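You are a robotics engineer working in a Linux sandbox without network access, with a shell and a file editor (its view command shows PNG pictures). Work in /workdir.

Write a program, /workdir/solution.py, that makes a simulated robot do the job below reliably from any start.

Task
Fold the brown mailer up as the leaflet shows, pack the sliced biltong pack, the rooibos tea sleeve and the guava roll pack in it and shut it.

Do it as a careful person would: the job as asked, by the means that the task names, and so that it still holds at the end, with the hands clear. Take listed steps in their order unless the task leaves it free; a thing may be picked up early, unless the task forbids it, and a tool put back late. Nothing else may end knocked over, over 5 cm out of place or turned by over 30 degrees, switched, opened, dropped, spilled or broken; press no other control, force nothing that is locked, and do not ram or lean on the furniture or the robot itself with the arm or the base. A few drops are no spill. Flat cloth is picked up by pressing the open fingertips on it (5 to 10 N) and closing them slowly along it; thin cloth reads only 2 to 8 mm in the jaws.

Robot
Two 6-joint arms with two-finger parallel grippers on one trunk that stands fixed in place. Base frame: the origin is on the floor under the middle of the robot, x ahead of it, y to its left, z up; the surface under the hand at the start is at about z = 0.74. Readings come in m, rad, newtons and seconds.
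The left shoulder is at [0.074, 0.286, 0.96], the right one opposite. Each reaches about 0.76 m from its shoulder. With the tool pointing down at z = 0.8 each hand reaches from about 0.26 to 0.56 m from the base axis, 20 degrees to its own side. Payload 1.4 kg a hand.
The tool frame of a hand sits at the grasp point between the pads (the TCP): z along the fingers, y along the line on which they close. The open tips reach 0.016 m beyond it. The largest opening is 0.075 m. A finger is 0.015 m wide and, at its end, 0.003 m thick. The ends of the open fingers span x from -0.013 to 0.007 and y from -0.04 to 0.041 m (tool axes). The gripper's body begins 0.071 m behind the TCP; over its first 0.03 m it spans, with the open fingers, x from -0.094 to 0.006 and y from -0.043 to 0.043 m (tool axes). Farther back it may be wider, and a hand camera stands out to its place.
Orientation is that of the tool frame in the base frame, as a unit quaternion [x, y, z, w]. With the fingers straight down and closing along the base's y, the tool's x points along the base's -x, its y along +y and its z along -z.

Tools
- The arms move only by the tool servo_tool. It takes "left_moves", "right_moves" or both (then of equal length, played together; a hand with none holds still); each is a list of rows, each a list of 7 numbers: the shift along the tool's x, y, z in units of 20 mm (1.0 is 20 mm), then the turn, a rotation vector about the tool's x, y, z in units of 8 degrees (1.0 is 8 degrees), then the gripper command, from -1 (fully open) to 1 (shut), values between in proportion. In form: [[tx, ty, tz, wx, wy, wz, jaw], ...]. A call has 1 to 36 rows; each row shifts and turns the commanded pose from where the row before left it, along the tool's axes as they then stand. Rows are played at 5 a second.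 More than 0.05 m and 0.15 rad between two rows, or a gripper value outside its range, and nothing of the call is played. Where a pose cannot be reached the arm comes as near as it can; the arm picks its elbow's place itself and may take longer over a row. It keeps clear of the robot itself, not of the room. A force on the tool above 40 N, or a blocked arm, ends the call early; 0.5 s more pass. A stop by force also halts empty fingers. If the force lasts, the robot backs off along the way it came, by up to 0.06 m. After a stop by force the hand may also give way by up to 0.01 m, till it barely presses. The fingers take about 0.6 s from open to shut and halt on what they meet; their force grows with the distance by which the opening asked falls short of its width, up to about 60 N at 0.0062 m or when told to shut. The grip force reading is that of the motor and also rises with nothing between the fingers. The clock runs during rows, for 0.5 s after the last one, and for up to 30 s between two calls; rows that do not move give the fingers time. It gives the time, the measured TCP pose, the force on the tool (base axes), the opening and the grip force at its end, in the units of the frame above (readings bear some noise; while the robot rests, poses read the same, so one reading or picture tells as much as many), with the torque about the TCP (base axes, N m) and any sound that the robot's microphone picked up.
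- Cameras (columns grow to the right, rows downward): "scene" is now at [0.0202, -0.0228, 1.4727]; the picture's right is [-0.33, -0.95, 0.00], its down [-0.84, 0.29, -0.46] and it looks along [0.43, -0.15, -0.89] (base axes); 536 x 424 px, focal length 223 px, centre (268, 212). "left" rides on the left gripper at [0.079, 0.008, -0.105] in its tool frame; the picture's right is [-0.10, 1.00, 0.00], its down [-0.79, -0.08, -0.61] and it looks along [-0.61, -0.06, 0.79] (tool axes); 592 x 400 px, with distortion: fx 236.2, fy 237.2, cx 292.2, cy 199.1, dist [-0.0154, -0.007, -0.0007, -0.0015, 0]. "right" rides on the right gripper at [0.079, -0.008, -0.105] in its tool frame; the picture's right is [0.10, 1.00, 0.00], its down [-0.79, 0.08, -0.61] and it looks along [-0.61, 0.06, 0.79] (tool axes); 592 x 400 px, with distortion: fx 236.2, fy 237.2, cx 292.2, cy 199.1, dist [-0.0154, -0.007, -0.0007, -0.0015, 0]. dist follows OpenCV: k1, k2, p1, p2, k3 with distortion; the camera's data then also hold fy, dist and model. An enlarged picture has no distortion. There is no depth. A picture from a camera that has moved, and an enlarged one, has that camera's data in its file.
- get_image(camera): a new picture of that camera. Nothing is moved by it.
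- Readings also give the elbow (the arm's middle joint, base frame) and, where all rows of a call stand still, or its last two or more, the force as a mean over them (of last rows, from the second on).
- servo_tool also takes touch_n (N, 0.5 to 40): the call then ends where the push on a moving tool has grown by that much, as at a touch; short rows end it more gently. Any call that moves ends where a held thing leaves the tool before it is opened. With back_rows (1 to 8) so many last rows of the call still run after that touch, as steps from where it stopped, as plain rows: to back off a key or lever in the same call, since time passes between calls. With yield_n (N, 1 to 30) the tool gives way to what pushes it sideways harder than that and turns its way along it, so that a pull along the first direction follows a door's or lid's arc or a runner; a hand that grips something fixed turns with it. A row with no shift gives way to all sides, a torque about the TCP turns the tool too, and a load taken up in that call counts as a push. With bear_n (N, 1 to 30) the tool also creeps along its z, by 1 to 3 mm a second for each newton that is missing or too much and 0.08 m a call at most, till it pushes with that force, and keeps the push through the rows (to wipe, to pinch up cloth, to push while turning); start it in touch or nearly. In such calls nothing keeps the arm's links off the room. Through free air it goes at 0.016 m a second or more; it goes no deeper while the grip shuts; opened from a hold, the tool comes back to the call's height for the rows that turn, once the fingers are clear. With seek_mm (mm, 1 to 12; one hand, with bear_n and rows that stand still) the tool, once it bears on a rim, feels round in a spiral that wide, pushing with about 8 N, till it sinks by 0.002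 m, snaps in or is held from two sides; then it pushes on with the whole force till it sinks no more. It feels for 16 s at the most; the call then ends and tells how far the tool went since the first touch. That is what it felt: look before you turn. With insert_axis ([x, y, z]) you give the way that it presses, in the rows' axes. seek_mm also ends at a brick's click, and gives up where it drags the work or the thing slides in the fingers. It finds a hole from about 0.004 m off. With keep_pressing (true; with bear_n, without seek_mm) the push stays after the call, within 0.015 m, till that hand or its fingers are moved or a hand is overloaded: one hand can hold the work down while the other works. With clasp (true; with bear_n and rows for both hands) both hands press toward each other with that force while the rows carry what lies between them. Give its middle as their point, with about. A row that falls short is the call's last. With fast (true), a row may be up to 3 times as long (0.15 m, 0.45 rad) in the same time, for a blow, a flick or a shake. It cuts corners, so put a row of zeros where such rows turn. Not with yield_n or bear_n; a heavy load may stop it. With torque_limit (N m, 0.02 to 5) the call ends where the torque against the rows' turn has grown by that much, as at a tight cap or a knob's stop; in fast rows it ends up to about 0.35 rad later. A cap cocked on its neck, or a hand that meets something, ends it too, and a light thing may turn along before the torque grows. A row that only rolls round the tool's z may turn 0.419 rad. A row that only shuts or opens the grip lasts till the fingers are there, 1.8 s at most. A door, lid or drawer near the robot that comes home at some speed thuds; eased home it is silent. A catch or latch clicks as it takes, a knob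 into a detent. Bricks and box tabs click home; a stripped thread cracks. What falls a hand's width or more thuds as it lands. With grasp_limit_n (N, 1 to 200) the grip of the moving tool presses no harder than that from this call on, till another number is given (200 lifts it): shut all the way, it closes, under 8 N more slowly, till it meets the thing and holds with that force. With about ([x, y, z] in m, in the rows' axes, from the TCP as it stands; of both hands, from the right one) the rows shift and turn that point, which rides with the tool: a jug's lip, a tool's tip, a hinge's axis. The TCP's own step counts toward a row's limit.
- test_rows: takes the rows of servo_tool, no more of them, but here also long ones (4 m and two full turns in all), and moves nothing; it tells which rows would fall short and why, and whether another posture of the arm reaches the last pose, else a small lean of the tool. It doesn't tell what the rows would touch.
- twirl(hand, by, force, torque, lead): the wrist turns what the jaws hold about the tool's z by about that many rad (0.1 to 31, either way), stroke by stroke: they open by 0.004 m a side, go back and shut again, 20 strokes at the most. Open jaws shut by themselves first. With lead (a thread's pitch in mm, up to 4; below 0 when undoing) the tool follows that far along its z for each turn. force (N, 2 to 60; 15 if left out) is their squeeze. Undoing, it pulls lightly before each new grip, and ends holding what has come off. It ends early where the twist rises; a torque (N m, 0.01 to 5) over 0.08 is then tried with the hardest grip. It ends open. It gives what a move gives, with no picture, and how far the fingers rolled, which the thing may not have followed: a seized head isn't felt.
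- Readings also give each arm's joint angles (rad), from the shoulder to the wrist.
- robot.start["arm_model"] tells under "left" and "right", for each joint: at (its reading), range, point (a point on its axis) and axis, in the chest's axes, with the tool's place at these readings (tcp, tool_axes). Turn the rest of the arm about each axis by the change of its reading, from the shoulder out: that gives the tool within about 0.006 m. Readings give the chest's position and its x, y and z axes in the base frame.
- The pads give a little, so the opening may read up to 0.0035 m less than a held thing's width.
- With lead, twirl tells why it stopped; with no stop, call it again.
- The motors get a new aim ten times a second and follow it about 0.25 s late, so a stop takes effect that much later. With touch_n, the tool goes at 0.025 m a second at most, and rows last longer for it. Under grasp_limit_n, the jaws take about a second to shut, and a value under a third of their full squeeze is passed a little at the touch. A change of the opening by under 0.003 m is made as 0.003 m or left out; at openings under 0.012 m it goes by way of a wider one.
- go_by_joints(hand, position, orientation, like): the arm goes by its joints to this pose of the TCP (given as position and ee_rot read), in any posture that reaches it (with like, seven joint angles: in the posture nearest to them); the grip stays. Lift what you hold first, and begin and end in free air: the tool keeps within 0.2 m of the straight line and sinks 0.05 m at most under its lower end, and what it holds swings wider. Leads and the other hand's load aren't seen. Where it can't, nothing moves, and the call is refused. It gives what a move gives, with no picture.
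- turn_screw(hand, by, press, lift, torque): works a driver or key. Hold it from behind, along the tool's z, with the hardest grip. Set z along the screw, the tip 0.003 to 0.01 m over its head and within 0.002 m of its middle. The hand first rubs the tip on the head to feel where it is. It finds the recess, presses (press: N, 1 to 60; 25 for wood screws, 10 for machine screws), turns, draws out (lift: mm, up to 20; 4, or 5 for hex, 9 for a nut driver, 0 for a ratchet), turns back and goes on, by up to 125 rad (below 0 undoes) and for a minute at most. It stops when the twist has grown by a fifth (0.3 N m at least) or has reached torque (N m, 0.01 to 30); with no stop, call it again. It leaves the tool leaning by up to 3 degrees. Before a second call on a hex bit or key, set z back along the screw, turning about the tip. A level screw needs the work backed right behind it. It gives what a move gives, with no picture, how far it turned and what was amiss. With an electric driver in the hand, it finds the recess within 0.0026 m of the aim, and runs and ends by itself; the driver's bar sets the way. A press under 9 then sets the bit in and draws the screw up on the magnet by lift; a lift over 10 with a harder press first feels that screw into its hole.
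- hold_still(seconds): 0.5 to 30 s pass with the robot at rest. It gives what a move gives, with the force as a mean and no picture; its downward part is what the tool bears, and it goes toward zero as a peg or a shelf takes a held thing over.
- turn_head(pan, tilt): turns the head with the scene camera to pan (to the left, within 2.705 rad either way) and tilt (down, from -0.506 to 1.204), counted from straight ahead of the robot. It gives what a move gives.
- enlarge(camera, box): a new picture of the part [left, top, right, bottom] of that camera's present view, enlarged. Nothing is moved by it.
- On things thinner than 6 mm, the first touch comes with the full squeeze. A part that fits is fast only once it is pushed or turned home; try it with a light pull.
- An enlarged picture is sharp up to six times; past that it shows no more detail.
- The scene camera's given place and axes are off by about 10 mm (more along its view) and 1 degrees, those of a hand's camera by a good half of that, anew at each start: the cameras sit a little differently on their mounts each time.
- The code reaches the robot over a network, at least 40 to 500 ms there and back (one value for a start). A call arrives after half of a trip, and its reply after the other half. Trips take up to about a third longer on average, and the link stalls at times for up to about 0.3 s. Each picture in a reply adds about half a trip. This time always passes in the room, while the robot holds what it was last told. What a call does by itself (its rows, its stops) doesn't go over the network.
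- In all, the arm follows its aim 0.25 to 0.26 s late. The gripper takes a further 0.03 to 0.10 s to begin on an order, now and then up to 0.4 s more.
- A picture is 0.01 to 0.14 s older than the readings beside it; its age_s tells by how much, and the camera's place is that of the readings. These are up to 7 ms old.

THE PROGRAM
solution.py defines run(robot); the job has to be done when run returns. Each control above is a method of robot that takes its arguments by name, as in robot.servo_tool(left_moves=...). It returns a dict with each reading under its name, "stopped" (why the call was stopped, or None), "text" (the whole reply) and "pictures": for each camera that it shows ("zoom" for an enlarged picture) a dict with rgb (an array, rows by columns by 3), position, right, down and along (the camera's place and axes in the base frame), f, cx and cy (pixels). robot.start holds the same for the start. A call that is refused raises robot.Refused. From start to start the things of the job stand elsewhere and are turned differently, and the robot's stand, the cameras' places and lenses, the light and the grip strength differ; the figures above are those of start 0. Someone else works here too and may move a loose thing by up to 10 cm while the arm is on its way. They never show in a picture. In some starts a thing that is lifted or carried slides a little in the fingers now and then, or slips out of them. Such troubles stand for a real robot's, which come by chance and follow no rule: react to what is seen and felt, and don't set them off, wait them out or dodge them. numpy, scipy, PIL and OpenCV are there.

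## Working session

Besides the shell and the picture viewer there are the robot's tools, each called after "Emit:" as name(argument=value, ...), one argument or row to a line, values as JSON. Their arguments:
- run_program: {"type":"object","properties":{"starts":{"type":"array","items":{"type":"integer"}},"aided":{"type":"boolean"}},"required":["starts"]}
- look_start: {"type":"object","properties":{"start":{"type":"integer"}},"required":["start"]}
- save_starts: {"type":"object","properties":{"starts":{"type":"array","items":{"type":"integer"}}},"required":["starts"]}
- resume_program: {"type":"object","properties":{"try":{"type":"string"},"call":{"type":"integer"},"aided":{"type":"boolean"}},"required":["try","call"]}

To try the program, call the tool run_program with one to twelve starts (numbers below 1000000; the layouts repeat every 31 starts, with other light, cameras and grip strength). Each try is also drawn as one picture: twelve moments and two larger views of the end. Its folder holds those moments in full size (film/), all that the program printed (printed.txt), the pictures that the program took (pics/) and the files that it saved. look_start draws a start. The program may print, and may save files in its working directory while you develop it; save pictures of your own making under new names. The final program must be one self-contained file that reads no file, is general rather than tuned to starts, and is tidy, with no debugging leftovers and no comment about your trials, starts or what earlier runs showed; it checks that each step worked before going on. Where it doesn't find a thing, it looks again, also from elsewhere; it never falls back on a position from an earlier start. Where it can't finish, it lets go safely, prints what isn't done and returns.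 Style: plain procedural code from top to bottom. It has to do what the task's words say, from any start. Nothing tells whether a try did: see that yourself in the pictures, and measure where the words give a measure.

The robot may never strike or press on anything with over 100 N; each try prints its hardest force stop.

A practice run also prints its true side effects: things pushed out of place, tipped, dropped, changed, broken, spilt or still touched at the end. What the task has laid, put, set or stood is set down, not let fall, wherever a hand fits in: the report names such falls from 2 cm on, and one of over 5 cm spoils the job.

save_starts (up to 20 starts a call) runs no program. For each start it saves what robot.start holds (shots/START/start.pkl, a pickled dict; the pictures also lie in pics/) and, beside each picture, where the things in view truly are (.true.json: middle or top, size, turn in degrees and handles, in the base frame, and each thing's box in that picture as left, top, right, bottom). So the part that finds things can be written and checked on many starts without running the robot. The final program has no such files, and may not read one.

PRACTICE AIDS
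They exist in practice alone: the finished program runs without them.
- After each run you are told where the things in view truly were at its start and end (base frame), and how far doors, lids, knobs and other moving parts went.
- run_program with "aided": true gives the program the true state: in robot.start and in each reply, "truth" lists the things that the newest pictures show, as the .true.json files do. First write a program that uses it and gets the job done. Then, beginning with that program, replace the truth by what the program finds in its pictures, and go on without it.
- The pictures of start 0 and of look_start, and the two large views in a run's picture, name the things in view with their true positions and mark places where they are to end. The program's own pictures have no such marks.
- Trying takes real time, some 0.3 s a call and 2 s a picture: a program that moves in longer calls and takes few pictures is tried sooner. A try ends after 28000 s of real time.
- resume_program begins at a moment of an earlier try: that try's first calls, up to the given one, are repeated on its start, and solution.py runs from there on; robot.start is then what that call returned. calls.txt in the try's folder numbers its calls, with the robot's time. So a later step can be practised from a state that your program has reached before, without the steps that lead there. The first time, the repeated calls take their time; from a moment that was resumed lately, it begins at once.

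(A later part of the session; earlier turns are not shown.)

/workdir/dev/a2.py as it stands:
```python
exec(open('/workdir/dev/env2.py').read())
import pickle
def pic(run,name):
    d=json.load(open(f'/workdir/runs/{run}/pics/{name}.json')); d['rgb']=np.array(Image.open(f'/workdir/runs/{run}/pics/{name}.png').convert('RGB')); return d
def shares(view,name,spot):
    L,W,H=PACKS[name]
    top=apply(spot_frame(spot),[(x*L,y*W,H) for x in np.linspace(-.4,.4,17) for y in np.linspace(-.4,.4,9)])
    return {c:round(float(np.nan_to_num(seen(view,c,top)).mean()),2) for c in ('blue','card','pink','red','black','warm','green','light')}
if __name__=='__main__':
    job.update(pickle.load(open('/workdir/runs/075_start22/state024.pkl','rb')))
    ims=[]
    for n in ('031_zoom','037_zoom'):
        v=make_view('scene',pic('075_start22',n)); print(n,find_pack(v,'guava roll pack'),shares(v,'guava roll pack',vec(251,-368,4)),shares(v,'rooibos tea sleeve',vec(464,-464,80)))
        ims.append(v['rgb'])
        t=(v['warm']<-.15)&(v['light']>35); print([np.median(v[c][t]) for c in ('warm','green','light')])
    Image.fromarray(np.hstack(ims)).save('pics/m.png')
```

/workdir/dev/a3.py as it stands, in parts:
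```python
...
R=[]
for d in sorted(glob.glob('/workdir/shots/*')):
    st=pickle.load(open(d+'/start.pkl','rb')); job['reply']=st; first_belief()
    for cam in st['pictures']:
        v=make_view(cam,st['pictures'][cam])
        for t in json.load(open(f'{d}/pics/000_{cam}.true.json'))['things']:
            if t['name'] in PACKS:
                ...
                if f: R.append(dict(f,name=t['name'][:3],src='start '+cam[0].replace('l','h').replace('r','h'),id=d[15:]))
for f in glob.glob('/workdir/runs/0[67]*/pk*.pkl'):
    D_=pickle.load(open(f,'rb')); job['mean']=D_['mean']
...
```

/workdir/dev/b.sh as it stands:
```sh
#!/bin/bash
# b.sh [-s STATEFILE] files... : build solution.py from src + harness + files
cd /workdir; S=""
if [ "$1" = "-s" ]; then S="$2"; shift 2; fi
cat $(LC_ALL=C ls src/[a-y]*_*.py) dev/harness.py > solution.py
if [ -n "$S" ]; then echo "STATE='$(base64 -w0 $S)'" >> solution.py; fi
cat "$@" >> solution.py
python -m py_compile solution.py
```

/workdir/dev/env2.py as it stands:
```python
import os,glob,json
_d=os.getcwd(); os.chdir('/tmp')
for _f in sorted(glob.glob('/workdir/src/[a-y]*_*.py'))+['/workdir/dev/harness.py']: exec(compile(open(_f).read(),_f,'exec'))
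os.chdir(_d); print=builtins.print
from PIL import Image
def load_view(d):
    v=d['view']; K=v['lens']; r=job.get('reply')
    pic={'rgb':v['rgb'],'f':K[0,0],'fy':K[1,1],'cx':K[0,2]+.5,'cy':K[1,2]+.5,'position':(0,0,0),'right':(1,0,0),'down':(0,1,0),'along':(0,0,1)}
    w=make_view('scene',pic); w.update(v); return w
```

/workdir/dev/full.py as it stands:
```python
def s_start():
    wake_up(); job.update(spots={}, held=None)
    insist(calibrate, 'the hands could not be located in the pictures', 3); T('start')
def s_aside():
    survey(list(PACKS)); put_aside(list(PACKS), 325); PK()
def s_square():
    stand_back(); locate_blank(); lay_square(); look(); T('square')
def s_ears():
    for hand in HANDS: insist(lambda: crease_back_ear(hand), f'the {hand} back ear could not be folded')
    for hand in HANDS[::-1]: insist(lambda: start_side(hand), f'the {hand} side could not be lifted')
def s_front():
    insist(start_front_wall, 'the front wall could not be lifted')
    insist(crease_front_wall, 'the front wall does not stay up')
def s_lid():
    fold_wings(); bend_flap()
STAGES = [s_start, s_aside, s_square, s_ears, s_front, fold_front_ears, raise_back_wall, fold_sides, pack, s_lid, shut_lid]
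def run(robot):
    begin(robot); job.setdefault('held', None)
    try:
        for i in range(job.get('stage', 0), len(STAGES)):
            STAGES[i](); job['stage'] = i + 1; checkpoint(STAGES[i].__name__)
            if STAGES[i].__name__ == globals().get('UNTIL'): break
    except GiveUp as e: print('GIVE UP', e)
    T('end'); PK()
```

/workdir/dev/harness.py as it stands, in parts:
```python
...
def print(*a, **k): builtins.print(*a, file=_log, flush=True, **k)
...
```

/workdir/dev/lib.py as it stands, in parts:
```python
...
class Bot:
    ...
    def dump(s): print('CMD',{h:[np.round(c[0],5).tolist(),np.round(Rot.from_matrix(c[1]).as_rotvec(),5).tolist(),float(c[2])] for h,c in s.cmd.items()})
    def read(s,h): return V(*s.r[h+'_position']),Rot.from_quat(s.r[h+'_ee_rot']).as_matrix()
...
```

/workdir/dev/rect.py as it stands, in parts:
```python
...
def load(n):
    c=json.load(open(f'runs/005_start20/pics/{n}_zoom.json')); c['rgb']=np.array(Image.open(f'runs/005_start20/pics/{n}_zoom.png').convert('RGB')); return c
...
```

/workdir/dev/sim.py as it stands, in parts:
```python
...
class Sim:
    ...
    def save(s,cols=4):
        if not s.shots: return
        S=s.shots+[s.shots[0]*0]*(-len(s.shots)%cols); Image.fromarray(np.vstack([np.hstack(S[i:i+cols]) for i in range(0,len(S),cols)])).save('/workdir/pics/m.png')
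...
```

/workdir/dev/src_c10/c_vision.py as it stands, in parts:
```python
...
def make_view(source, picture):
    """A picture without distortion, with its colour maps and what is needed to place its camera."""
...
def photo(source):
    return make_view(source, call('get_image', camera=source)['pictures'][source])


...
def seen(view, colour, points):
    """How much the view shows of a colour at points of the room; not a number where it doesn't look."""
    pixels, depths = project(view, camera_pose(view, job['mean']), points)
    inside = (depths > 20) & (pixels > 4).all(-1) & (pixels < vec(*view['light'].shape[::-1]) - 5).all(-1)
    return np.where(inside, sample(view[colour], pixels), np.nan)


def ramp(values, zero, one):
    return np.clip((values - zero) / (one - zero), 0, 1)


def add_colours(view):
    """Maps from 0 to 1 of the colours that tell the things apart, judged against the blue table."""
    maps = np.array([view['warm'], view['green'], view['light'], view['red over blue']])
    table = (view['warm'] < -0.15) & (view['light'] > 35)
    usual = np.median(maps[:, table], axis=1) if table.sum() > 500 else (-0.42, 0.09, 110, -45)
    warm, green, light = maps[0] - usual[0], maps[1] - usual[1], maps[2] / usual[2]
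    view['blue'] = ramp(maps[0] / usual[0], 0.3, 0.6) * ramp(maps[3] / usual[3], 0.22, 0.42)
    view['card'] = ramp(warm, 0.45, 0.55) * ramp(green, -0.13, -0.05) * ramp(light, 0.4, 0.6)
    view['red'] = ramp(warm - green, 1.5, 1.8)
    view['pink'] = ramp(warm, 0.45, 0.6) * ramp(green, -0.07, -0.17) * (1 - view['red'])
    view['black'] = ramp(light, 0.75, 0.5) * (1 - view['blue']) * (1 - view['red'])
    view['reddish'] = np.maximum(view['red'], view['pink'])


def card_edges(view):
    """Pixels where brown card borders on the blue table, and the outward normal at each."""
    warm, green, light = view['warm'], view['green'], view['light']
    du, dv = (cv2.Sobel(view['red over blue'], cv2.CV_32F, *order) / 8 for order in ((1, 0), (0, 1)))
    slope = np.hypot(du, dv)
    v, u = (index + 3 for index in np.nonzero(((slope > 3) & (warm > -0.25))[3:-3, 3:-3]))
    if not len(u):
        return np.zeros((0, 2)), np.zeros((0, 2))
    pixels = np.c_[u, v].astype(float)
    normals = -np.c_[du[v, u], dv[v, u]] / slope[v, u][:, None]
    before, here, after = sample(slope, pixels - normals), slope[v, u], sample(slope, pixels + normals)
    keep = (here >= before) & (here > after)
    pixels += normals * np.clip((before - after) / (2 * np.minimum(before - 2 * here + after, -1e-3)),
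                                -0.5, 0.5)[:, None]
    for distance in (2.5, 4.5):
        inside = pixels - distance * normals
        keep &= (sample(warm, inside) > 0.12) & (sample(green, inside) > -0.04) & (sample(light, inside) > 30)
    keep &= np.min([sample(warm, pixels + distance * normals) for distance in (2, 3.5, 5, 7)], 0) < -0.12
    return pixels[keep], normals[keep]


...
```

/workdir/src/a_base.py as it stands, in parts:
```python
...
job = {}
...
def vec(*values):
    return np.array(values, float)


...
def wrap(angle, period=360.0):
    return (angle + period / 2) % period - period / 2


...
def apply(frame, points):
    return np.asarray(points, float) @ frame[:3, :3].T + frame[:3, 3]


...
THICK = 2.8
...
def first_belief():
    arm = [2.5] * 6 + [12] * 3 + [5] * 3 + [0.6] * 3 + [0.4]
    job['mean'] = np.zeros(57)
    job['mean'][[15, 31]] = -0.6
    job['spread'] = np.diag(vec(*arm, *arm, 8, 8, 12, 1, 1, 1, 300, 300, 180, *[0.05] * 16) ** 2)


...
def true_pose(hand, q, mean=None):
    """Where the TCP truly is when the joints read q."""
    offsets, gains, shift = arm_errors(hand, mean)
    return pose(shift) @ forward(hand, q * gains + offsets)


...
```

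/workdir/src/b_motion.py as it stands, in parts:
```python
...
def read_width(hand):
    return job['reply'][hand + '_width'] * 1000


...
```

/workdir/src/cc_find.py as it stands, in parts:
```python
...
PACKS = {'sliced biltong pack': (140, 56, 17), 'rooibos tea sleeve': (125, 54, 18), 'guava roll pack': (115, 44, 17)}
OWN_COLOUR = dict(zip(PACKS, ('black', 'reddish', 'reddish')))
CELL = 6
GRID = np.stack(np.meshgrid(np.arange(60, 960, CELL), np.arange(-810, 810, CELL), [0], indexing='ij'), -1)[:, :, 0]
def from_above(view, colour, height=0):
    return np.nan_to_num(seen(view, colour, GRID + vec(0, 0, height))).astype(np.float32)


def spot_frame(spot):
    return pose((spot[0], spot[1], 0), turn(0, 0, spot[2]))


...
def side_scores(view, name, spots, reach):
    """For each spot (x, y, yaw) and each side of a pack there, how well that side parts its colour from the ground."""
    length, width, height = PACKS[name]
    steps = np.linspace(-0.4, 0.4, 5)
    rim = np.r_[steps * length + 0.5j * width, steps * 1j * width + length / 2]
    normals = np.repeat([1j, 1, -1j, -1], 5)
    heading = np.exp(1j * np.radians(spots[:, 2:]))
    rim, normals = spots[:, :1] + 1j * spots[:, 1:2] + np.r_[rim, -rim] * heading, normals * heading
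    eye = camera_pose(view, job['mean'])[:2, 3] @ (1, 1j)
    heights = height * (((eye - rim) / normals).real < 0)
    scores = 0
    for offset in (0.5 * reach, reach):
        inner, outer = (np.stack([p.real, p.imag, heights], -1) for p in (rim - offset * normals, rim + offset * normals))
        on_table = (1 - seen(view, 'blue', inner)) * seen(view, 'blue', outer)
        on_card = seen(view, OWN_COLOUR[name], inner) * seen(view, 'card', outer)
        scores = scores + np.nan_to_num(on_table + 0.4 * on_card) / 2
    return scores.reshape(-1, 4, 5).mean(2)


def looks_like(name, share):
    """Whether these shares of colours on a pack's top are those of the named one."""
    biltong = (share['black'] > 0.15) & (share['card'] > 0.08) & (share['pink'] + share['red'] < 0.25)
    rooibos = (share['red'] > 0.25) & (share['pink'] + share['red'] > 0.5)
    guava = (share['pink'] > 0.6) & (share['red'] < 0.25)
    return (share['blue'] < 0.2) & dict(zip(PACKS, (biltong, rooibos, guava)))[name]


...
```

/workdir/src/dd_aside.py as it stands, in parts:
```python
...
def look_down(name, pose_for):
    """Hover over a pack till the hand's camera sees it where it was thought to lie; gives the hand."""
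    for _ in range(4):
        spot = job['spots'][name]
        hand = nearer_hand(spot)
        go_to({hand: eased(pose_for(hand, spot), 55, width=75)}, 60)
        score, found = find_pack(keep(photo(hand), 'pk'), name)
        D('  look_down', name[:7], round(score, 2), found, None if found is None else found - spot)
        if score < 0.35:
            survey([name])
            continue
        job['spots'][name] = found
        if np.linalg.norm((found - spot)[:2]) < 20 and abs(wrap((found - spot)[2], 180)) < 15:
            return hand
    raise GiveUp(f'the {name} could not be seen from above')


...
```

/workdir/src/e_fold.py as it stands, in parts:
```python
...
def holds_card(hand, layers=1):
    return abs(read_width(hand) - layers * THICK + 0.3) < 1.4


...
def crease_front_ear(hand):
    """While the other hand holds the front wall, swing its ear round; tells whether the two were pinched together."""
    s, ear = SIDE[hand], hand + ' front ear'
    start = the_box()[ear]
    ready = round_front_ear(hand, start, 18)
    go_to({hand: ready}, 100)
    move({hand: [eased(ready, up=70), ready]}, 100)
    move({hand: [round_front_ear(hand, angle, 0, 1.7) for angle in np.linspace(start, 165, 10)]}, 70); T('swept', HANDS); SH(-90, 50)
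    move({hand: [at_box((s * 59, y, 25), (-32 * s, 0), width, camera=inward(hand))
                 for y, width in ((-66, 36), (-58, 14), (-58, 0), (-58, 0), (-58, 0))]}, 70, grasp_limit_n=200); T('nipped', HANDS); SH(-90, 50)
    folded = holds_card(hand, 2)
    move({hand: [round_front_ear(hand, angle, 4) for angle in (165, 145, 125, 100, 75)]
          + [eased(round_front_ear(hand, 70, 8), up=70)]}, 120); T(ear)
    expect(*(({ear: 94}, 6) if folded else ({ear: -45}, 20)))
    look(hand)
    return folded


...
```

```bash
cd /workdir && python - <<'EOF'
s=open('src/c_vision.py').read()
a=s.index("    view['red'] = ramp"); b=s.index('def card_edges')
s=s[:a]+'''    view['redness'] = warm - green
    view['red'] = np.maximum(ramp(view['redness'], 1.5, 1.8), ramp(warm, 0.45, 0.6) * ramp(green, -0.07, -0.17))
    view['black'] = ramp(light, 0.75, 0.5) * (1 - view['blue']) * ramp(view['redness'], 1.8, 1.5)


'''+s[b:]
open('src/c_vision.py','w').write(s)
s=open('src/cc_find.py').read()
s=s.replace("('black', 'reddish', 'reddish')","('black', 'red', 'red')")
a=s.index("def looks_like")
s=s[:a]+'''def has_colours(name, share):
    """Whether a patch may be the top of the named pack; share gives how much of a colour it has."""
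    if OWN_COLOUR[name] == 'red':
        return (share('blue') < 0.2) & (share('red') > 0.55)
    return (share('blue') < 0.2) & (share('black') > 0.15) & (share('card') > 0.08) & (share('red') < 0.25)


def looks_like(view, name, spot):
    """Whether what lies at a spot is the named pack; of the red ones, only the rooibos has white print."""
    length, width, height = PACKS[name]
    top = apply(spot_frame(spot), [(x * length, y * width, height) for x in np.linspace(-0.4, 0.4, 33)
                                   for y in np.linspace(-0.33, 0.33, 11)])
    if not has_colours(name, lambda colour: np.nan_to_num(seen(view, colour, top)).mean()):
        return False
    usual, deepest = np.nanpercentile(seen(view, 'redness', top), (45, 85))
    return OWN_COLOUR[name] != 'red' or (deepest > 1.18 * usual) == ('rooibos' in name)


def find_pack(view, name):
    """Search a view for a pack lying on the table; gives how well it fits and its spot (x, y, yaw)."""
    likely = has_colours(name, lambda colour: cv2.blur(from_above(view, colour, PACKS[name][2]), (7, 7)))
    likely &= (GRID[..., 0] < 730) & (abs(GRID[..., 1]) < 700)
    spots = np.array([(x, y, yaw) for x, y, _ in GRID[likely] for yaw in range(0, 180, 10)], float).reshape(-1, 3)
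    fits = side_scores(view, name, spots, 9).sum(1)
    around = np.stack(np.meshgrid(*[np.arange(-3, 4)] * 3), -1).reshape(-1, 3)
    for _ in range(3):
        if not fits.any():
            break
        spot = spots[fits.argmax()]
        fits[np.linalg.norm((spots - spot)[:, :2], axis=1) < 45] = 0
        for step, reach in ((2, 6), (1, 4), (0.6, 3)):
            scores = side_scores(view, name, spot + step * around, reach).mean(1)
            spot = spot + step * around[scores > scores.max() - 0.02].mean(0)
        if looks_like(view, name, spot):
            return np.sort(side_scores(view, name, spot[None], 9)[0]) @ (0.25, 0.5, 0.25, 0), spot
    return 0, None
'''
open('src/cc_find.py','w').write(s)
s=open('src/e_fold.py').read()
s=s.replace("folded = holds_card(hand, 2)","folded = 1.6 * THICK < read_width(hand) < 4.5 * THICK")
open('src/e_fold.py','w').write(s)
EOF
cat > dev/a4.py <<'EOF'
exec(open('/workdir/dev/env2.py').read())
import pickle, collections, time
C=collections.Counter()
def judge(v,truth,src,id):
    T={t['name']:t for t in truth}
    for n in PACKS:
        sc,sp=find_pack(v,n); t=T.get(n); c=None if t is None else vec(*t['centre'][:2])*1000
        if sp is None or sc<0.35: r='none' if t else 'absent'
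        elif t is None: 
            r='unlisted'; 
        elif np.linalg.norm(sp[:2]-c)<35: r='good' if sc>0.7 else 'weak'
        else: r='WRONG'
        if r in('WRONG','unlisted'): print(r,n[:3],src,id,round(sc,2),sp,c)
        C[n[:3],src,r]+=1
for d in sorted(glob.glob('/workdir/shots/*')):
    st=pickle.load(open(d+'/start.pkl','rb')); job['reply']=st; first_belief()
    TT=sum((json.load(open(f'{d}/pics/000_{cam}.true.json'))['things'] for cam in st['pictures']),[])
    for cam in st['pictures']: judge(make_view(cam,st['pictures'][cam]),TT,'start '+cam[0].replace('l','h').replace('r','h'),d[15:])
for f in glob.glob('/workdir/runs/0[67]*/pk*.pkl'):
    D_=pickle.load(open(f,'rb')); job['mean']=D_['mean']
    if len(D_['mean'])==57 and D_['truth']: judge(load_view(D_),D_['truth'],'hover',f[14:])
for k in sorted(C): print(k,C[k])
EOF
time python dev/a4.py 2>&1 | tail -60
cat > /tmp/x.py <<'EOF'
__name__='x'; exec(open('/workdir/dev/a2.py').read())
job.update(pickle.load(open('/workdir/runs/075_start22/state024.pkl','rb')))
for n in ('031_zoom','037_zoom'):
    v=make_view('scene',pic('075_start22',n)); print([find_pack(v,p) for p in PACKS])
EOF
python /tmp/x.py
```

```text
WRONG sli start h 15 0.51 [602.8 226.8  79.7] [619. 269.]
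WRONG sli start h 18 0.49 [508.9 311.4 147.5] [460. 325.]
WRONG roo start h 19 0.65 [ 373.9 -387.7   31.9] [ 401. -418.]
WRONG roo start h 2 0.64 [ 518.9 -236.    77.2] [ 556. -289.]
WRONG gua start h 2 0.78 [ 378.6 -244.6  154.6] [ 405. -294.]
WRONG sli start s 20 0.45 [336.1 248.9  21.7] [489. 254.]
WRONG sli start h 20 0.4 [527.9 279.5  97.3] [489. 254.]
WRONG roo start h 23 0.53 [ 392.7 -635.4   50. ] [ 356. -645.]
WRONG gua start h 27 0.86 [ 315.1 -189.3  114.5] [ 322. -225.]
WRONG sli start s 4 0.95 [556.  377.6  31.4] [544. 344.]
WRONG sli start h 4 0.76 [589.6 375.7  33.1] [544. 344.]
WRONG sli start h 6 0.95 [409.3 319.  132.5] [399. 354.]
WRONG sli start h 7 0.76 [489.3 245.6   7.6] [499. 287.]
WRONG sli start h 8 0.35 [722.8 277.  100.1] [660. 237.]
WRONG roo start h 8 0.52 [ 540.5 -387.    73. ] [ 500. -406.]
WRONG roo start h 9 0.86 [ 529.1 -416.4  171.2] [ 552. -387.]
WRONG roo hover 069_start20/pk029.pkl 0.45 [ 243.1 -351.4   16.9] [ 555. -252.]
WRONG sli hover 067_start0/pk229.pkl 0.35 [365.9  24.6   8. ] [337. 124.]
WRONG sli hover 067_start0/pk231.pkl 0.35 [365.9  24.5   7.8] [337. 124.]
WRONG gua hover 075_start16/pk036.pkl 0.46 [ 211.6 -225.3  138.2] [ 215. -270.]
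WRONG gua hover 075_start16/pk062.pkl 0.37 [ 209.3 -225.6  136.1] [ 215. -270.]
WRONG roo hover 067_start20/pk029.pkl 0.47 [ 247.1 -361.7   17.5] [ 555. -252.]
WRONG roo hover 067_start20/pk039.pkl 0.47 [ 250.3 -353.9   16.8] [ 555. -252.]
WRONG roo hover 067_start20/pk044.pkl 0.43 [ 322.8 -358.3   16.8] [ 555. -252.]
WRONG roo hover 067_start20/pk041.pkl 0.53 [ 252.9 -361.7   17.3] [ 555. -252.]
WRONG sli hover 075_start1/pk044.pkl 0.38 [ 690.5 -455.1   87.4] [335. 503.]
('gua', 'hover', 'WRONG') 2
('gua', 'hover', 'good') 41
('gua', 'hover', 'none') 94
('gua', 'hover', 'weak') 11
('gua', 'start h', 'WRONG') 3
('gua', 'start h', 'good') 15
('gua', 'start h', 'none') 62
('gua', 'start h', 'weak') 22
('gua', 'start s', 'good') 6
('gua', 'start s', 'none') 31
('gua', 'start s', 'weak') 14
('roo', 'hover', 'WRONG') 5
('roo', 'hover', 'good') 44
('roo', 'hover', 'none') 90
('roo', 'hover', 'weak') 9
('roo', 'start h', 'WRONG') 10
('roo', 'start h', 'good') 10
('roo', 'start h', 'none') 61
('roo', 'start h', 'weak') 21
('roo', 'start s', 'good') 4
('roo', 'start s', 'none') 36
('roo', 'start s', 'weak') 11
('sli', 'hover', 'WRONG') 3
('sli', 'hover', 'good') 54
('sli', 'hover', 'none') 83
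('sli', 'hover', 'weak') 8
('sli', 'start h', 'WRONG') 15
('sli', 'start h', 'good') 23
('sli', 'start h', 'none') 50
('sli', 'start h', 'weak') 14
('sli', 'start s', 'WRONG') 2
('sli', 'start s', 'good') 26
('sli', 'start s', 'none') 12
('sli', 'start s', 'weak') 11
[(np.float64(0.20148644410073757), array([ 644. , -657.9,   86.2])), (np.float64(0.877407118678093), array([ 464. , -464.6,   79.7])), (np.float64(0.38582825660705566), array([ 249.8, -371.1,    4.4]))]
[(np.float64(0.06413383036851883), array([ 705.1, -362.6,   85. ])), (np.float64(0.3004101198112039), array([ 438. , -504.7,   55.1])), (np.float64(0.5575671643018723), array([ 249.3, -367.9,    1.9]))]
real	4m4.332s
user	3m55.553s
sys	0m9.096s
```

```bash
cd /workdir && python - <<'EOF'
s=open('src/cc_find.py').read()
s=s.replace('''    usual, deepest = np.nanpercentile(seen(view, 'redness', top), (45, 85))
    return OWN_COLOUR[name] != 'red' or (deepest > 1.18 * usual) == ('rooibos' in name)
''','''    redness, light = (values[~np.isnan(values)] for values in (seen(view, 'redness', top), seen(view, 'light', top)))
    usual, deepest = np.percentile(redness, (45, 85))
    if 'rooibos' in name:
        return deepest > 1.18 * usual and np.corrcoef(redness, light)[0, 1] < -0.6
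    return 'biltong' in name or deepest < 1.18 * usual
''')
open('src/cc_find.py','w').write(s)
s=open('src/dd_aside.py').read()
s=s.replace('''        if score < 0.35:
            survey''','''        if score < 0.35 or np.linalg.norm((found - spot)[:2]) > 140:
            survey''')
open('src/dd_aside.py','w').write(s)
EOF
cat > /tmp/x.py <<'EOF'
__name__='x'; exec(open('/workdir/dev/a2.py').read())
job.update(pickle.load(open('/workdir/runs/075_start22/state024.pkl','rb')))
ims=[]
for n in ('031_zoom','037_zoom'):
    v=make_view('scene',pic('075_start22',n)); sc,sp=find_pack(v,'guava roll pack'); print(sc,side_scores(v,'guava roll pack',sp[None],9)*10)
    ims.append(np.hstack([v['rgb'],np.dstack([v['blue']*255]*3).astype(np.uint8)]))
Image.fromarray(np.vstack(ims)).resize((1000,790)).save('pics/m.png')
for f in ['069_start20/pk029','067_start20/pk029','067_start20/pk039','067_start20/pk044','067_start20/pk041']:
    D_=pickle.load(open(f'runs/{f}.pkl','rb')); job['mean']=D_['mean']; print(find_pack(load_view(D_),'rooibos tea sleeve'))
EOF
python /tmp/x.py
```

```text
0.38582825660705566 [[ 2.7 10.  10.   0. ]]
0.5575671643018723 [[ 6.9 10.   8.5  0. ]]
(np.float64(0.0), array([ 718.5, -648.4,    4. ]))
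(0, None)
(0, None)
(0, None)
(0, None)
```

View /workdir/pics/m.png

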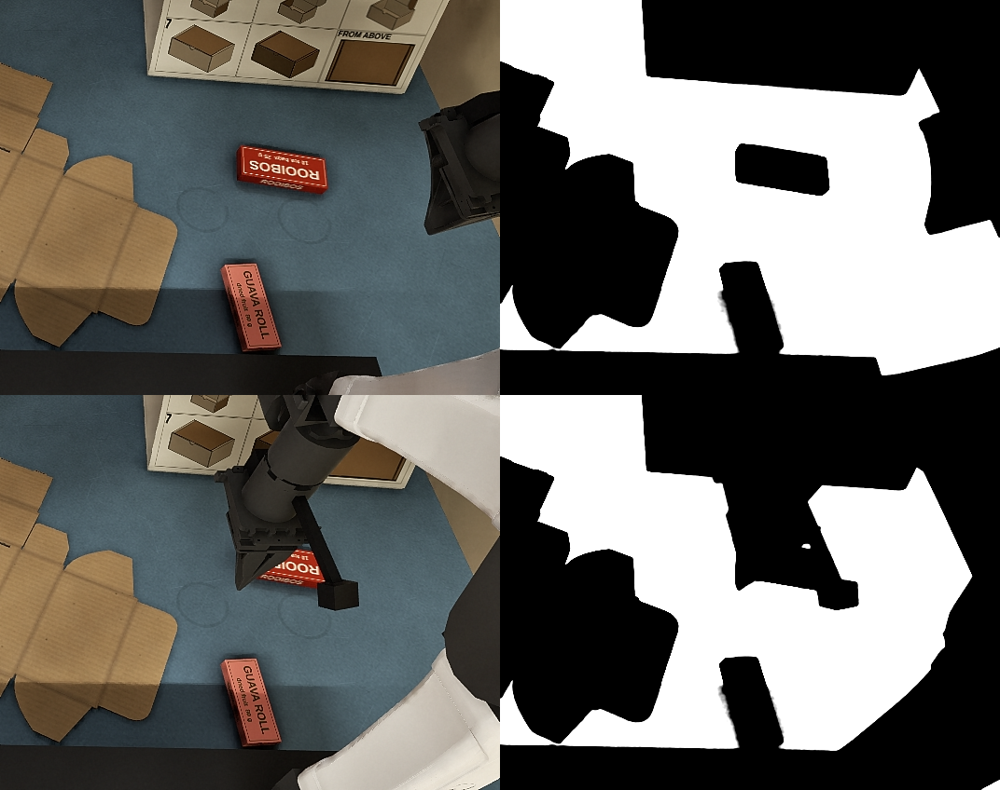

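```bash
cd /workdir && cat > dev/a5.py <<'EOF'
exec(open('/workdir/dev/env2.py').read())
import pickle
out={}
for f in sorted(glob.glob('/workdir/runs/0[67]*/pk*.pkl')):
    D_=pickle.load(open(f,'rb')); job['mean']=D_['mean']
    if len(D_['mean'])!=57 or not D_['truth']: continue
    v=None
    for t in D_['truth']:
        if t['name'] in list(PACKS)[1:] and t['centre'][2]<0.755 and np.linalg.norm(vec(*t['centre'][:2])*1000-true_pose(D_['view']['source'],D_['view']['q'])[:2,3])<200:
            v=v or load_view(D_); sc,sp=find_pack(v,t['name'])
            out[f[14:],t['name'][:3]]=(sc,None if sp is None else np.r_[sp[:2]-vec(*t['centre'][:2])*1000,wrap(sp[2]-t['yaw'],180)])
pickle.dump(out,open(sys.argv[1],'wb'))
EOF
python dev/a5.py /tmp/old.pkl
python - <<'EOF'
s=open('/workdir/src/cc_find.py').read()
s=s.replace('''        on_card = seen(view, OWN_COLOUR[name], inner) * seen(view, 'card', outer)
        scores = scores + np.nan_to_num(on_table + 0.4 * on_card) / 2
''','''        ground = 0.65 * (1 - seen(view, 'red', outer)) if OWN_COLOUR[name] == 'red' else 0.4 * seen(view, 'card', outer)
        scores = scores + np.nan_to_num(np.maximum(on_table, seen(view, OWN_COLOUR[name], inner) * ground)) / 2
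''')
open('/workdir/src/cc_find.py','w').write(s)
EOF
python dev/a5.py /tmp/new.pkl; python - <<'EOF'
import pickle,numpy as np
np.set_printoptions(precision=1,suppress=True)
a,b=(pickle.load(open(f'/tmp/{n}.pkl','rb')) for n in ('old','new'))
for k in a:
    if abs(a[k][0]-b[k][0])>0.08 or a[k][1] is None or b[k][1] is None or abs(a[k][1]-b[k][1]).max()>1.5: print(k,round(a[k][0],2),a[k][1],round(b[k][0],2),b[k][1])
print(len(a))
EOF
python /tmp/x.py
```

```text
0.7904782742261887 [[ 8.  10.   9.1  6.5]]
0.7852648198604584 [[ 8.1 10.   9.1  6.1]]
(np.float64(0.03573597257491201), array([ 721.6, -648. ,    4.7]))
(np.float64(0.04836141096893698), array([ 721.8, -641.5,   59.5]))
(0, None)
(0, None)
(0, None)Traceback (most recent call last):
  File "/workdir/dev/a5.py", line 9, in <module>
    if t['name'] in list(PACKS)[1:] and t['centre'][2]<0.755 and np.linalg.norm(vec(*t['centre'][:2])*1000-true_pose(D_['view']['source'],D_['view']['q'])[:2,3])<200:
                                                                                                                                          ~~~~~~~~~~^^^^^
KeyError: 'q'
Traceback (most recent call last):
  File "/workdir/dev/a5.py", line 9, in <module>
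    if t['name'] in list(PACKS)[1:] and t['centre'][2]<0.755 and np.linalg.norm(vec(*t['centre'][:2])*1000-true_pose(D_['view']['source'],D_['view']['q'])[:2,3])<200:
                                                                                                                                          ~~~~~~~~~~^^^^^
KeyError: 'q'
Traceback (most recent call last):
  File "<stdin>", line 3, in <module>
  File "<stdin>", line 3, in <genexpr>
FileNotFoundError: [Errno 2] No such file or directory: '/tmp/old.pkl'
```

```bash
cd /workdir && sed -i "s/if len(D_\['mean'\])!=57 or not D_\['truth'\]: continue/if len(D_['mean'])!=57 or not D_['truth'] or 'q' not in D_['view']: continue/" dev/a5.py && python dev/a5.py /tmp/new.pkl && cp src/cc_find.py /tmp/cc.py && sed -i "s/ground = 0.65 \* (1 - seen(view, 'red', outer)) if/ground = 0.4 * seen(view, 'card', outer) if/" src/cc_find.py && python dev/a5.py /tmp/old.pkl; cp /tmp/cc.py src/cc_find.py; python - <<'EOF'
import pickle,numpy as np
np.set_printoptions(precision=1,suppress=True)
a,b=(pickle.load(open(f'/tmp/{n}.pkl','rb')) for n in ('old','new'))
for k in a:
    if abs(a[k][0]-b[k][0])>0.08 or a[k][1] is None or b[k][1] is None or abs(a[k][1]-b[k][1]).max()>1.5: print(k,round(a[k][0],2),a[k][1],round(b[k][0],2),b[k][1])
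print(len(a))
EOF
```

```text
('065_start12/pk027.pkl', 'gua') 0.82 [-1.2 -2.4  0.6] 0.95 [-3.  -3.1  0.3]
('065_start12/pk032.pkl', 'roo') 0.86 [-6.9 -5.6 -1.3] 0.97 [-6.  -3.2 -0.5]
('065_start16/pk027.pkl', 'gua') 0.74 [-6.1 -3.1  0.5] 0.89 [-6.5 -3.6  0.6]
('065_start16/pk032.pkl', 'gua') 0 None 0 None
('065_start25/pk027.pkl', 'gua') 0.87 [ 1.8 -1.2  0.6] 0.97 [0.1 0.7 0.6]
('065_start25/pk032.pkl', 'roo') 0.85 [-4.7  3.   0. ] 0.94 [-3.1 -0.1 -0.2]
('065_start27/pk027.pkl', 'roo') 0.88 [-12.8   5.7  -1. ] 0 None
('065_start27/pk032.pkl', 'roo') 0.81 [-5.3  8.5  0.2] 0.9 [-6.7  7.1  0.4]
('065_start4/pk027.pkl', 'gua') 0.63 [ 0.  10.2  0.4] 0.91 [-3.2 10.6  0.7]
('065_start4/pk032.pkl', 'roo') 0.72 [-2.4 11.8  0.4] 0.95 [-3.4  9.9  0.5]
('065_start7/pk027.pkl', 'gua') 0.47 [-0.7 -0.4  0.7] 0.8 [-4.2 -0.4  1.7]
('065_start7/pk032.pkl', 'roo') 0 None 0 None
('065_start7/pk032.pkl', 'gua') 0.7 [0.9 1.9 0.8] 0.9 [-1.3  1.5  0.6]
('066_start29/pk147.pkl', 'gua') 0 None 0 None
('066_start29/pk149.pkl', 'gua') 0 None 0 None
('066_start29/pk155.pkl', 'gua') 0 None 0 None
('067_start0/pk029.pkl', 'gua') 0.9 [-4.2 -8.8  0.1] 0.98 [-5.9 -7.6  0.3]
('067_start0/pk032.pkl', 'gua') 0.81 [-3.8 -4.8  1.2] 0.93 [-6.3 -3.9  1.4]
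('067_start20/pk032.pkl', 'gua') 0 None 0 None
('067_start20/pk039.pkl', 'gua') 0 None 0 None
('067_start20/pk041.pkl', 'gua') 0 None 0 None
('067_start20/pk056.pkl', 'roo') 0.76 [-7.3  4.6  0.4] 0.91 [-8.3  4.5  0.2]
('067_start20/pk056.pkl', 'gua') 0 None 0 None
('067_start20/pk231.pkl', 'roo') 0.92 [-13.4   3.2  -0.7] 0.97 [-15.3   3.4  -0.3]
('067_start20/pk231.pkl', 'gua') 0 None 0 None
('067_start20/pk243.pkl', 'gua') 0.81 [-17.2   3.4   0. ] 0.93 [-16.6   3.4   0.5]
('069_start0/pk034.pkl', 'gua') 0.85 [-2.9 -5.8  0.3] 0.95 [-5.4 -4.6  0.8]
('069_start0/pk208.pkl', 'roo') 0.79 [-3.5 -8.8  1.3] 0.93 [-5.3 -9.1  1.3]
('069_start0/pk220.pkl', 'gua') 0.96 [-10.1  -1.9   0.8] 0.99 [-8.6 -2.1  0.4]
('069_start14/pk029.pkl', 'roo') 0.83 [ 7.  -0.9  1.2] 0.92 [ 7.1 -1.1  1.3]
('069_start14/pk035.pkl', 'roo') 0.85 [7.3 0.3 1.3] 0.93 [7.6 0.3 1.4]
('069_start14/pk035.pkl', 'gua') 0.25 [  48.9 -187.   -67. ] 0 None
('069_start14/pk037.pkl', 'roo') 0 None 0 None
('069_start14/pk042.pkl', 'roo') 0 None 0 None
('069_start20/pk044.pkl', 'roo') 0.89 [-11.8   4.   -0.7] 0.94 [-9.   3.8  0.2]
('069_start20/pk044.pkl', 'gua') 0 None 0 None
('069_start20/pk049.pkl', 'roo') 0.73 [-6.6  5.3  1.2] 0.9 [-8.1  5.6  0.9]
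('069_start20/pk049.pkl', 'gua') 0 None 0 None
('069_start20/pk215.pkl', 'roo') 0.91 [-9.8  6.2  0.5] 0.97 [-11.6   6.4   0.9]
('069_start8/pk034.pkl', 'roo') 0.85 [-10.6   5.8  -0.4] 0.95 [-9.1  5.6  1.4]
('069_start8/pk215.pkl', 'roo') 0.73 [-12.    6.4   1.3] 0.81 [-11.9   6.7   1.1]
('069_start8/pk222.pkl', 'gua') 0 None 0 None
('069_start8/pk244.pkl', 'gua') 0 None 0 None
('069_start8/pk266.pkl', 'gua') 0 None 0 None
('069_start8/pk288.pkl', 'gua') 0 None 0 None
('072_start8/pk217.pkl', 'gua') 0.28 [-9.4  2.6  1.1] 0.26 [-10.9   2.9   0.9]
('075_start1/pk044.pkl', 'roo') 0.8 [ 6.3 12.3  0.7] 0.94 [ 4.1 13.   0.9]
('075_start1/pk044.pkl', 'gua') 0 None 0 None
('075_start16/pk038.pkl', 'gua') 0 None 0 None
('075_start16/pk043.pkl', 'gua') 0 None 0 None
('075_start16/pk045.pkl', 'roo') 0 None 0 None
('075_start16/pk053.pkl', 'roo') 0 None 0 None
('075_start16/pk060.pkl', 'roo') 0 None 0 None
('075_start16/pk064.pkl', 'gua') 0 None 0 None
('075_start16/pk066.pkl', 'roo') 0 None 0 None
('075_start16/pk079.pkl', 'gua') 0.3 [-3.1  1.7  0.6] 0 None
('075_start2/pk038.pkl', 'roo') 0.85 [-6.4  5.4  1.6] 0.94 [-7.8  5.6  1.3]
('075_start2/pk044.pkl', 'roo') 0 None 0 None
('075_start2/pk046.pkl', 'roo') 0.87 [-2.6  6.   1.4] 0.95 [-3.9  5.9  0.8]
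('075_start2/pk046.pkl', 'gua') 0 None 0 None
('075_start2/pk051.pkl', 'roo') 0.84 [-3.6  8.2  1. ] 0.93 [-4.6  8.3  0.8]
('075_start2/pk051.pkl', 'gua') 0 None 0 None
106
```

```bash
cd /workdir && cat > /tmp/y.py <<'EOF'
exec(open('/workdir/dev/env2.py').read())
import pickle
_ll=looks_like
def looks_like(view,name,spot):
    r=_ll(view,name,spot); length, width, height = PACKS[name]
    top = apply(spot_frame(spot), [(x * length, y * width, height) for x in np.linspace(-0.4, 0.4, 33) for y in np.linspace(-0.33, 0.33, 11)])
    redness, light = (values[~np.isnan(values)] for values in (seen(view, 'redness', top), seen(view, 'light', top)))
    print(name[:3],spot,r,len(light),np.nanmean(seen(view,'red',top)),np.percentile(redness,(45,85)),np.corrcoef(redness,light)[0,1]); return r
ims=[]
for f,n in (('065_start27/pk027',1),('075_start16/pk079',2),('065_start16/pk032',2),('066_start29/pk147',2)):
    D_=pickle.load(open(f'runs/{f}.pkl','rb')); job['mean']=D_['mean']; v=load_view(D_); print(f,find_pack(v,list(PACKS)[n])); ims.append(cv2.resize(v['rgb'],(444,300)))
Image.fromarray(np.vstack([np.hstack(ims[:2]),np.hstack(ims[2:])])).save('pics/m.png')
EOF
python /tmp/y.py
```

```text
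roo [ 403.9 -410.8  138. ] False 363 0.9686056 [1.4 2.1] -0.5124174784866725
roo [ 307.6 -229.7  112.2] False 363 0.96388096 [1. 1.] -0.46851159437598905
roo [ 728.4 -700.   157.2] False 363 0.94307715 [2.2 2.4] -0.8497162351404198
065_start27/pk027 (0, None)
gua [ 388.5 -407.1  174.4] False 363 0.9881442 [1.9 2.8] -0.9615708880668553
gua [ 310.7 -501.1  132.8] False 224 0.8887201 [1.5 1.6] 0.8996341705977483
gua [ 429.7 -420.5  130.4] False 363 0.61835384 [1.  2.7] -0.025803102365663973
075_start16/pk079 (0, None)
gua [ 356.6 -270.9  158. ] False 363 0.9999965 [1.9 2.7] -0.9677701490414224
gua [ 399.4 -294.5  168.9] False 363 0.72285795 [1.2 2.7] -0.019299461720302582
gua [ 317.3 -250.   120.9] False 363 0.6371243 [1.1 2.7] -0.24892843026489164
065_start16/pk032 (0, None)
gua [ 532.1 -299.6  152.2] False 363 0.9749584 [2.2 3. ] -0.9550335629742973
gua [ 557.1 -337.6   70.5] False 363 0.5436007 [0.7 2.9] -0.05685467281689528
gua [ 477.9 -295.7   60.9] False 363 0.53685963 [0.6 3. ] -0.2553177003853041
066_start29/pk147 (0, None)
```

View /workdir/pics/m.png

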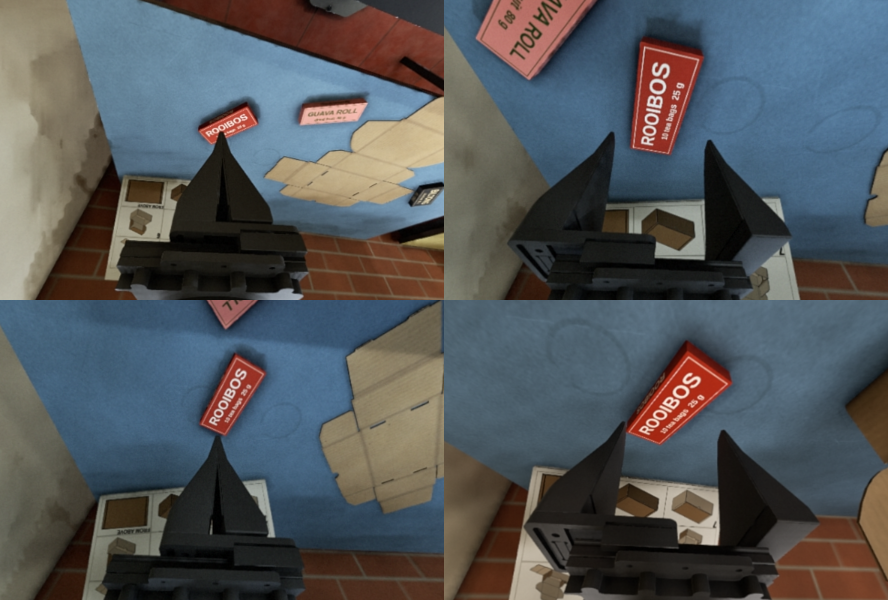

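```bash
cd /workdir && python - <<'EOF'
s=open('src/cc_find.py').read()
a=s.index("    redness, light = (values"); b=s.index("def find_pack")
s=s[:a]+'''    if OWN_COLOUR[name] != 'red':
        return True
    top = top[seen(view, 'red', top) > 0.5]
    redness = seen(view, 'redness', top)
    mottled = np.percentile(redness, 85) > 1.18 * np.percentile(redness, 45)
    return mottled and np.corrcoef(redness, seen(view, 'light', top))[0, 1] < -0.6 if 'rooibos' in name else not mottled


'''+s[b:]
open('src/cc_find.py','w').write(s)
EOF
python /tmp/y.py | grep pk; python /tmp/x.py; dev/b.sh dev/full.py
```

```text
065_start27/pk027 (np.float64(0.8575329035520554), array([ 403.9, -410.8,  138. ]))
075_start16/pk079 (0, None)
065_start16/pk032 (0, None)
066_start29/pk147 (0, None)
0.7904782742261887 [[ 8.  10.   9.1  6.5]]
0.7852648198604584 [[ 8.1 10.   9.1  6.1]]
(0, None)
(0, None)
(0, None)
(np.float64(0.44034235179424286), array([ 532.1, -251. ,   83.2]))
(0, None)
```

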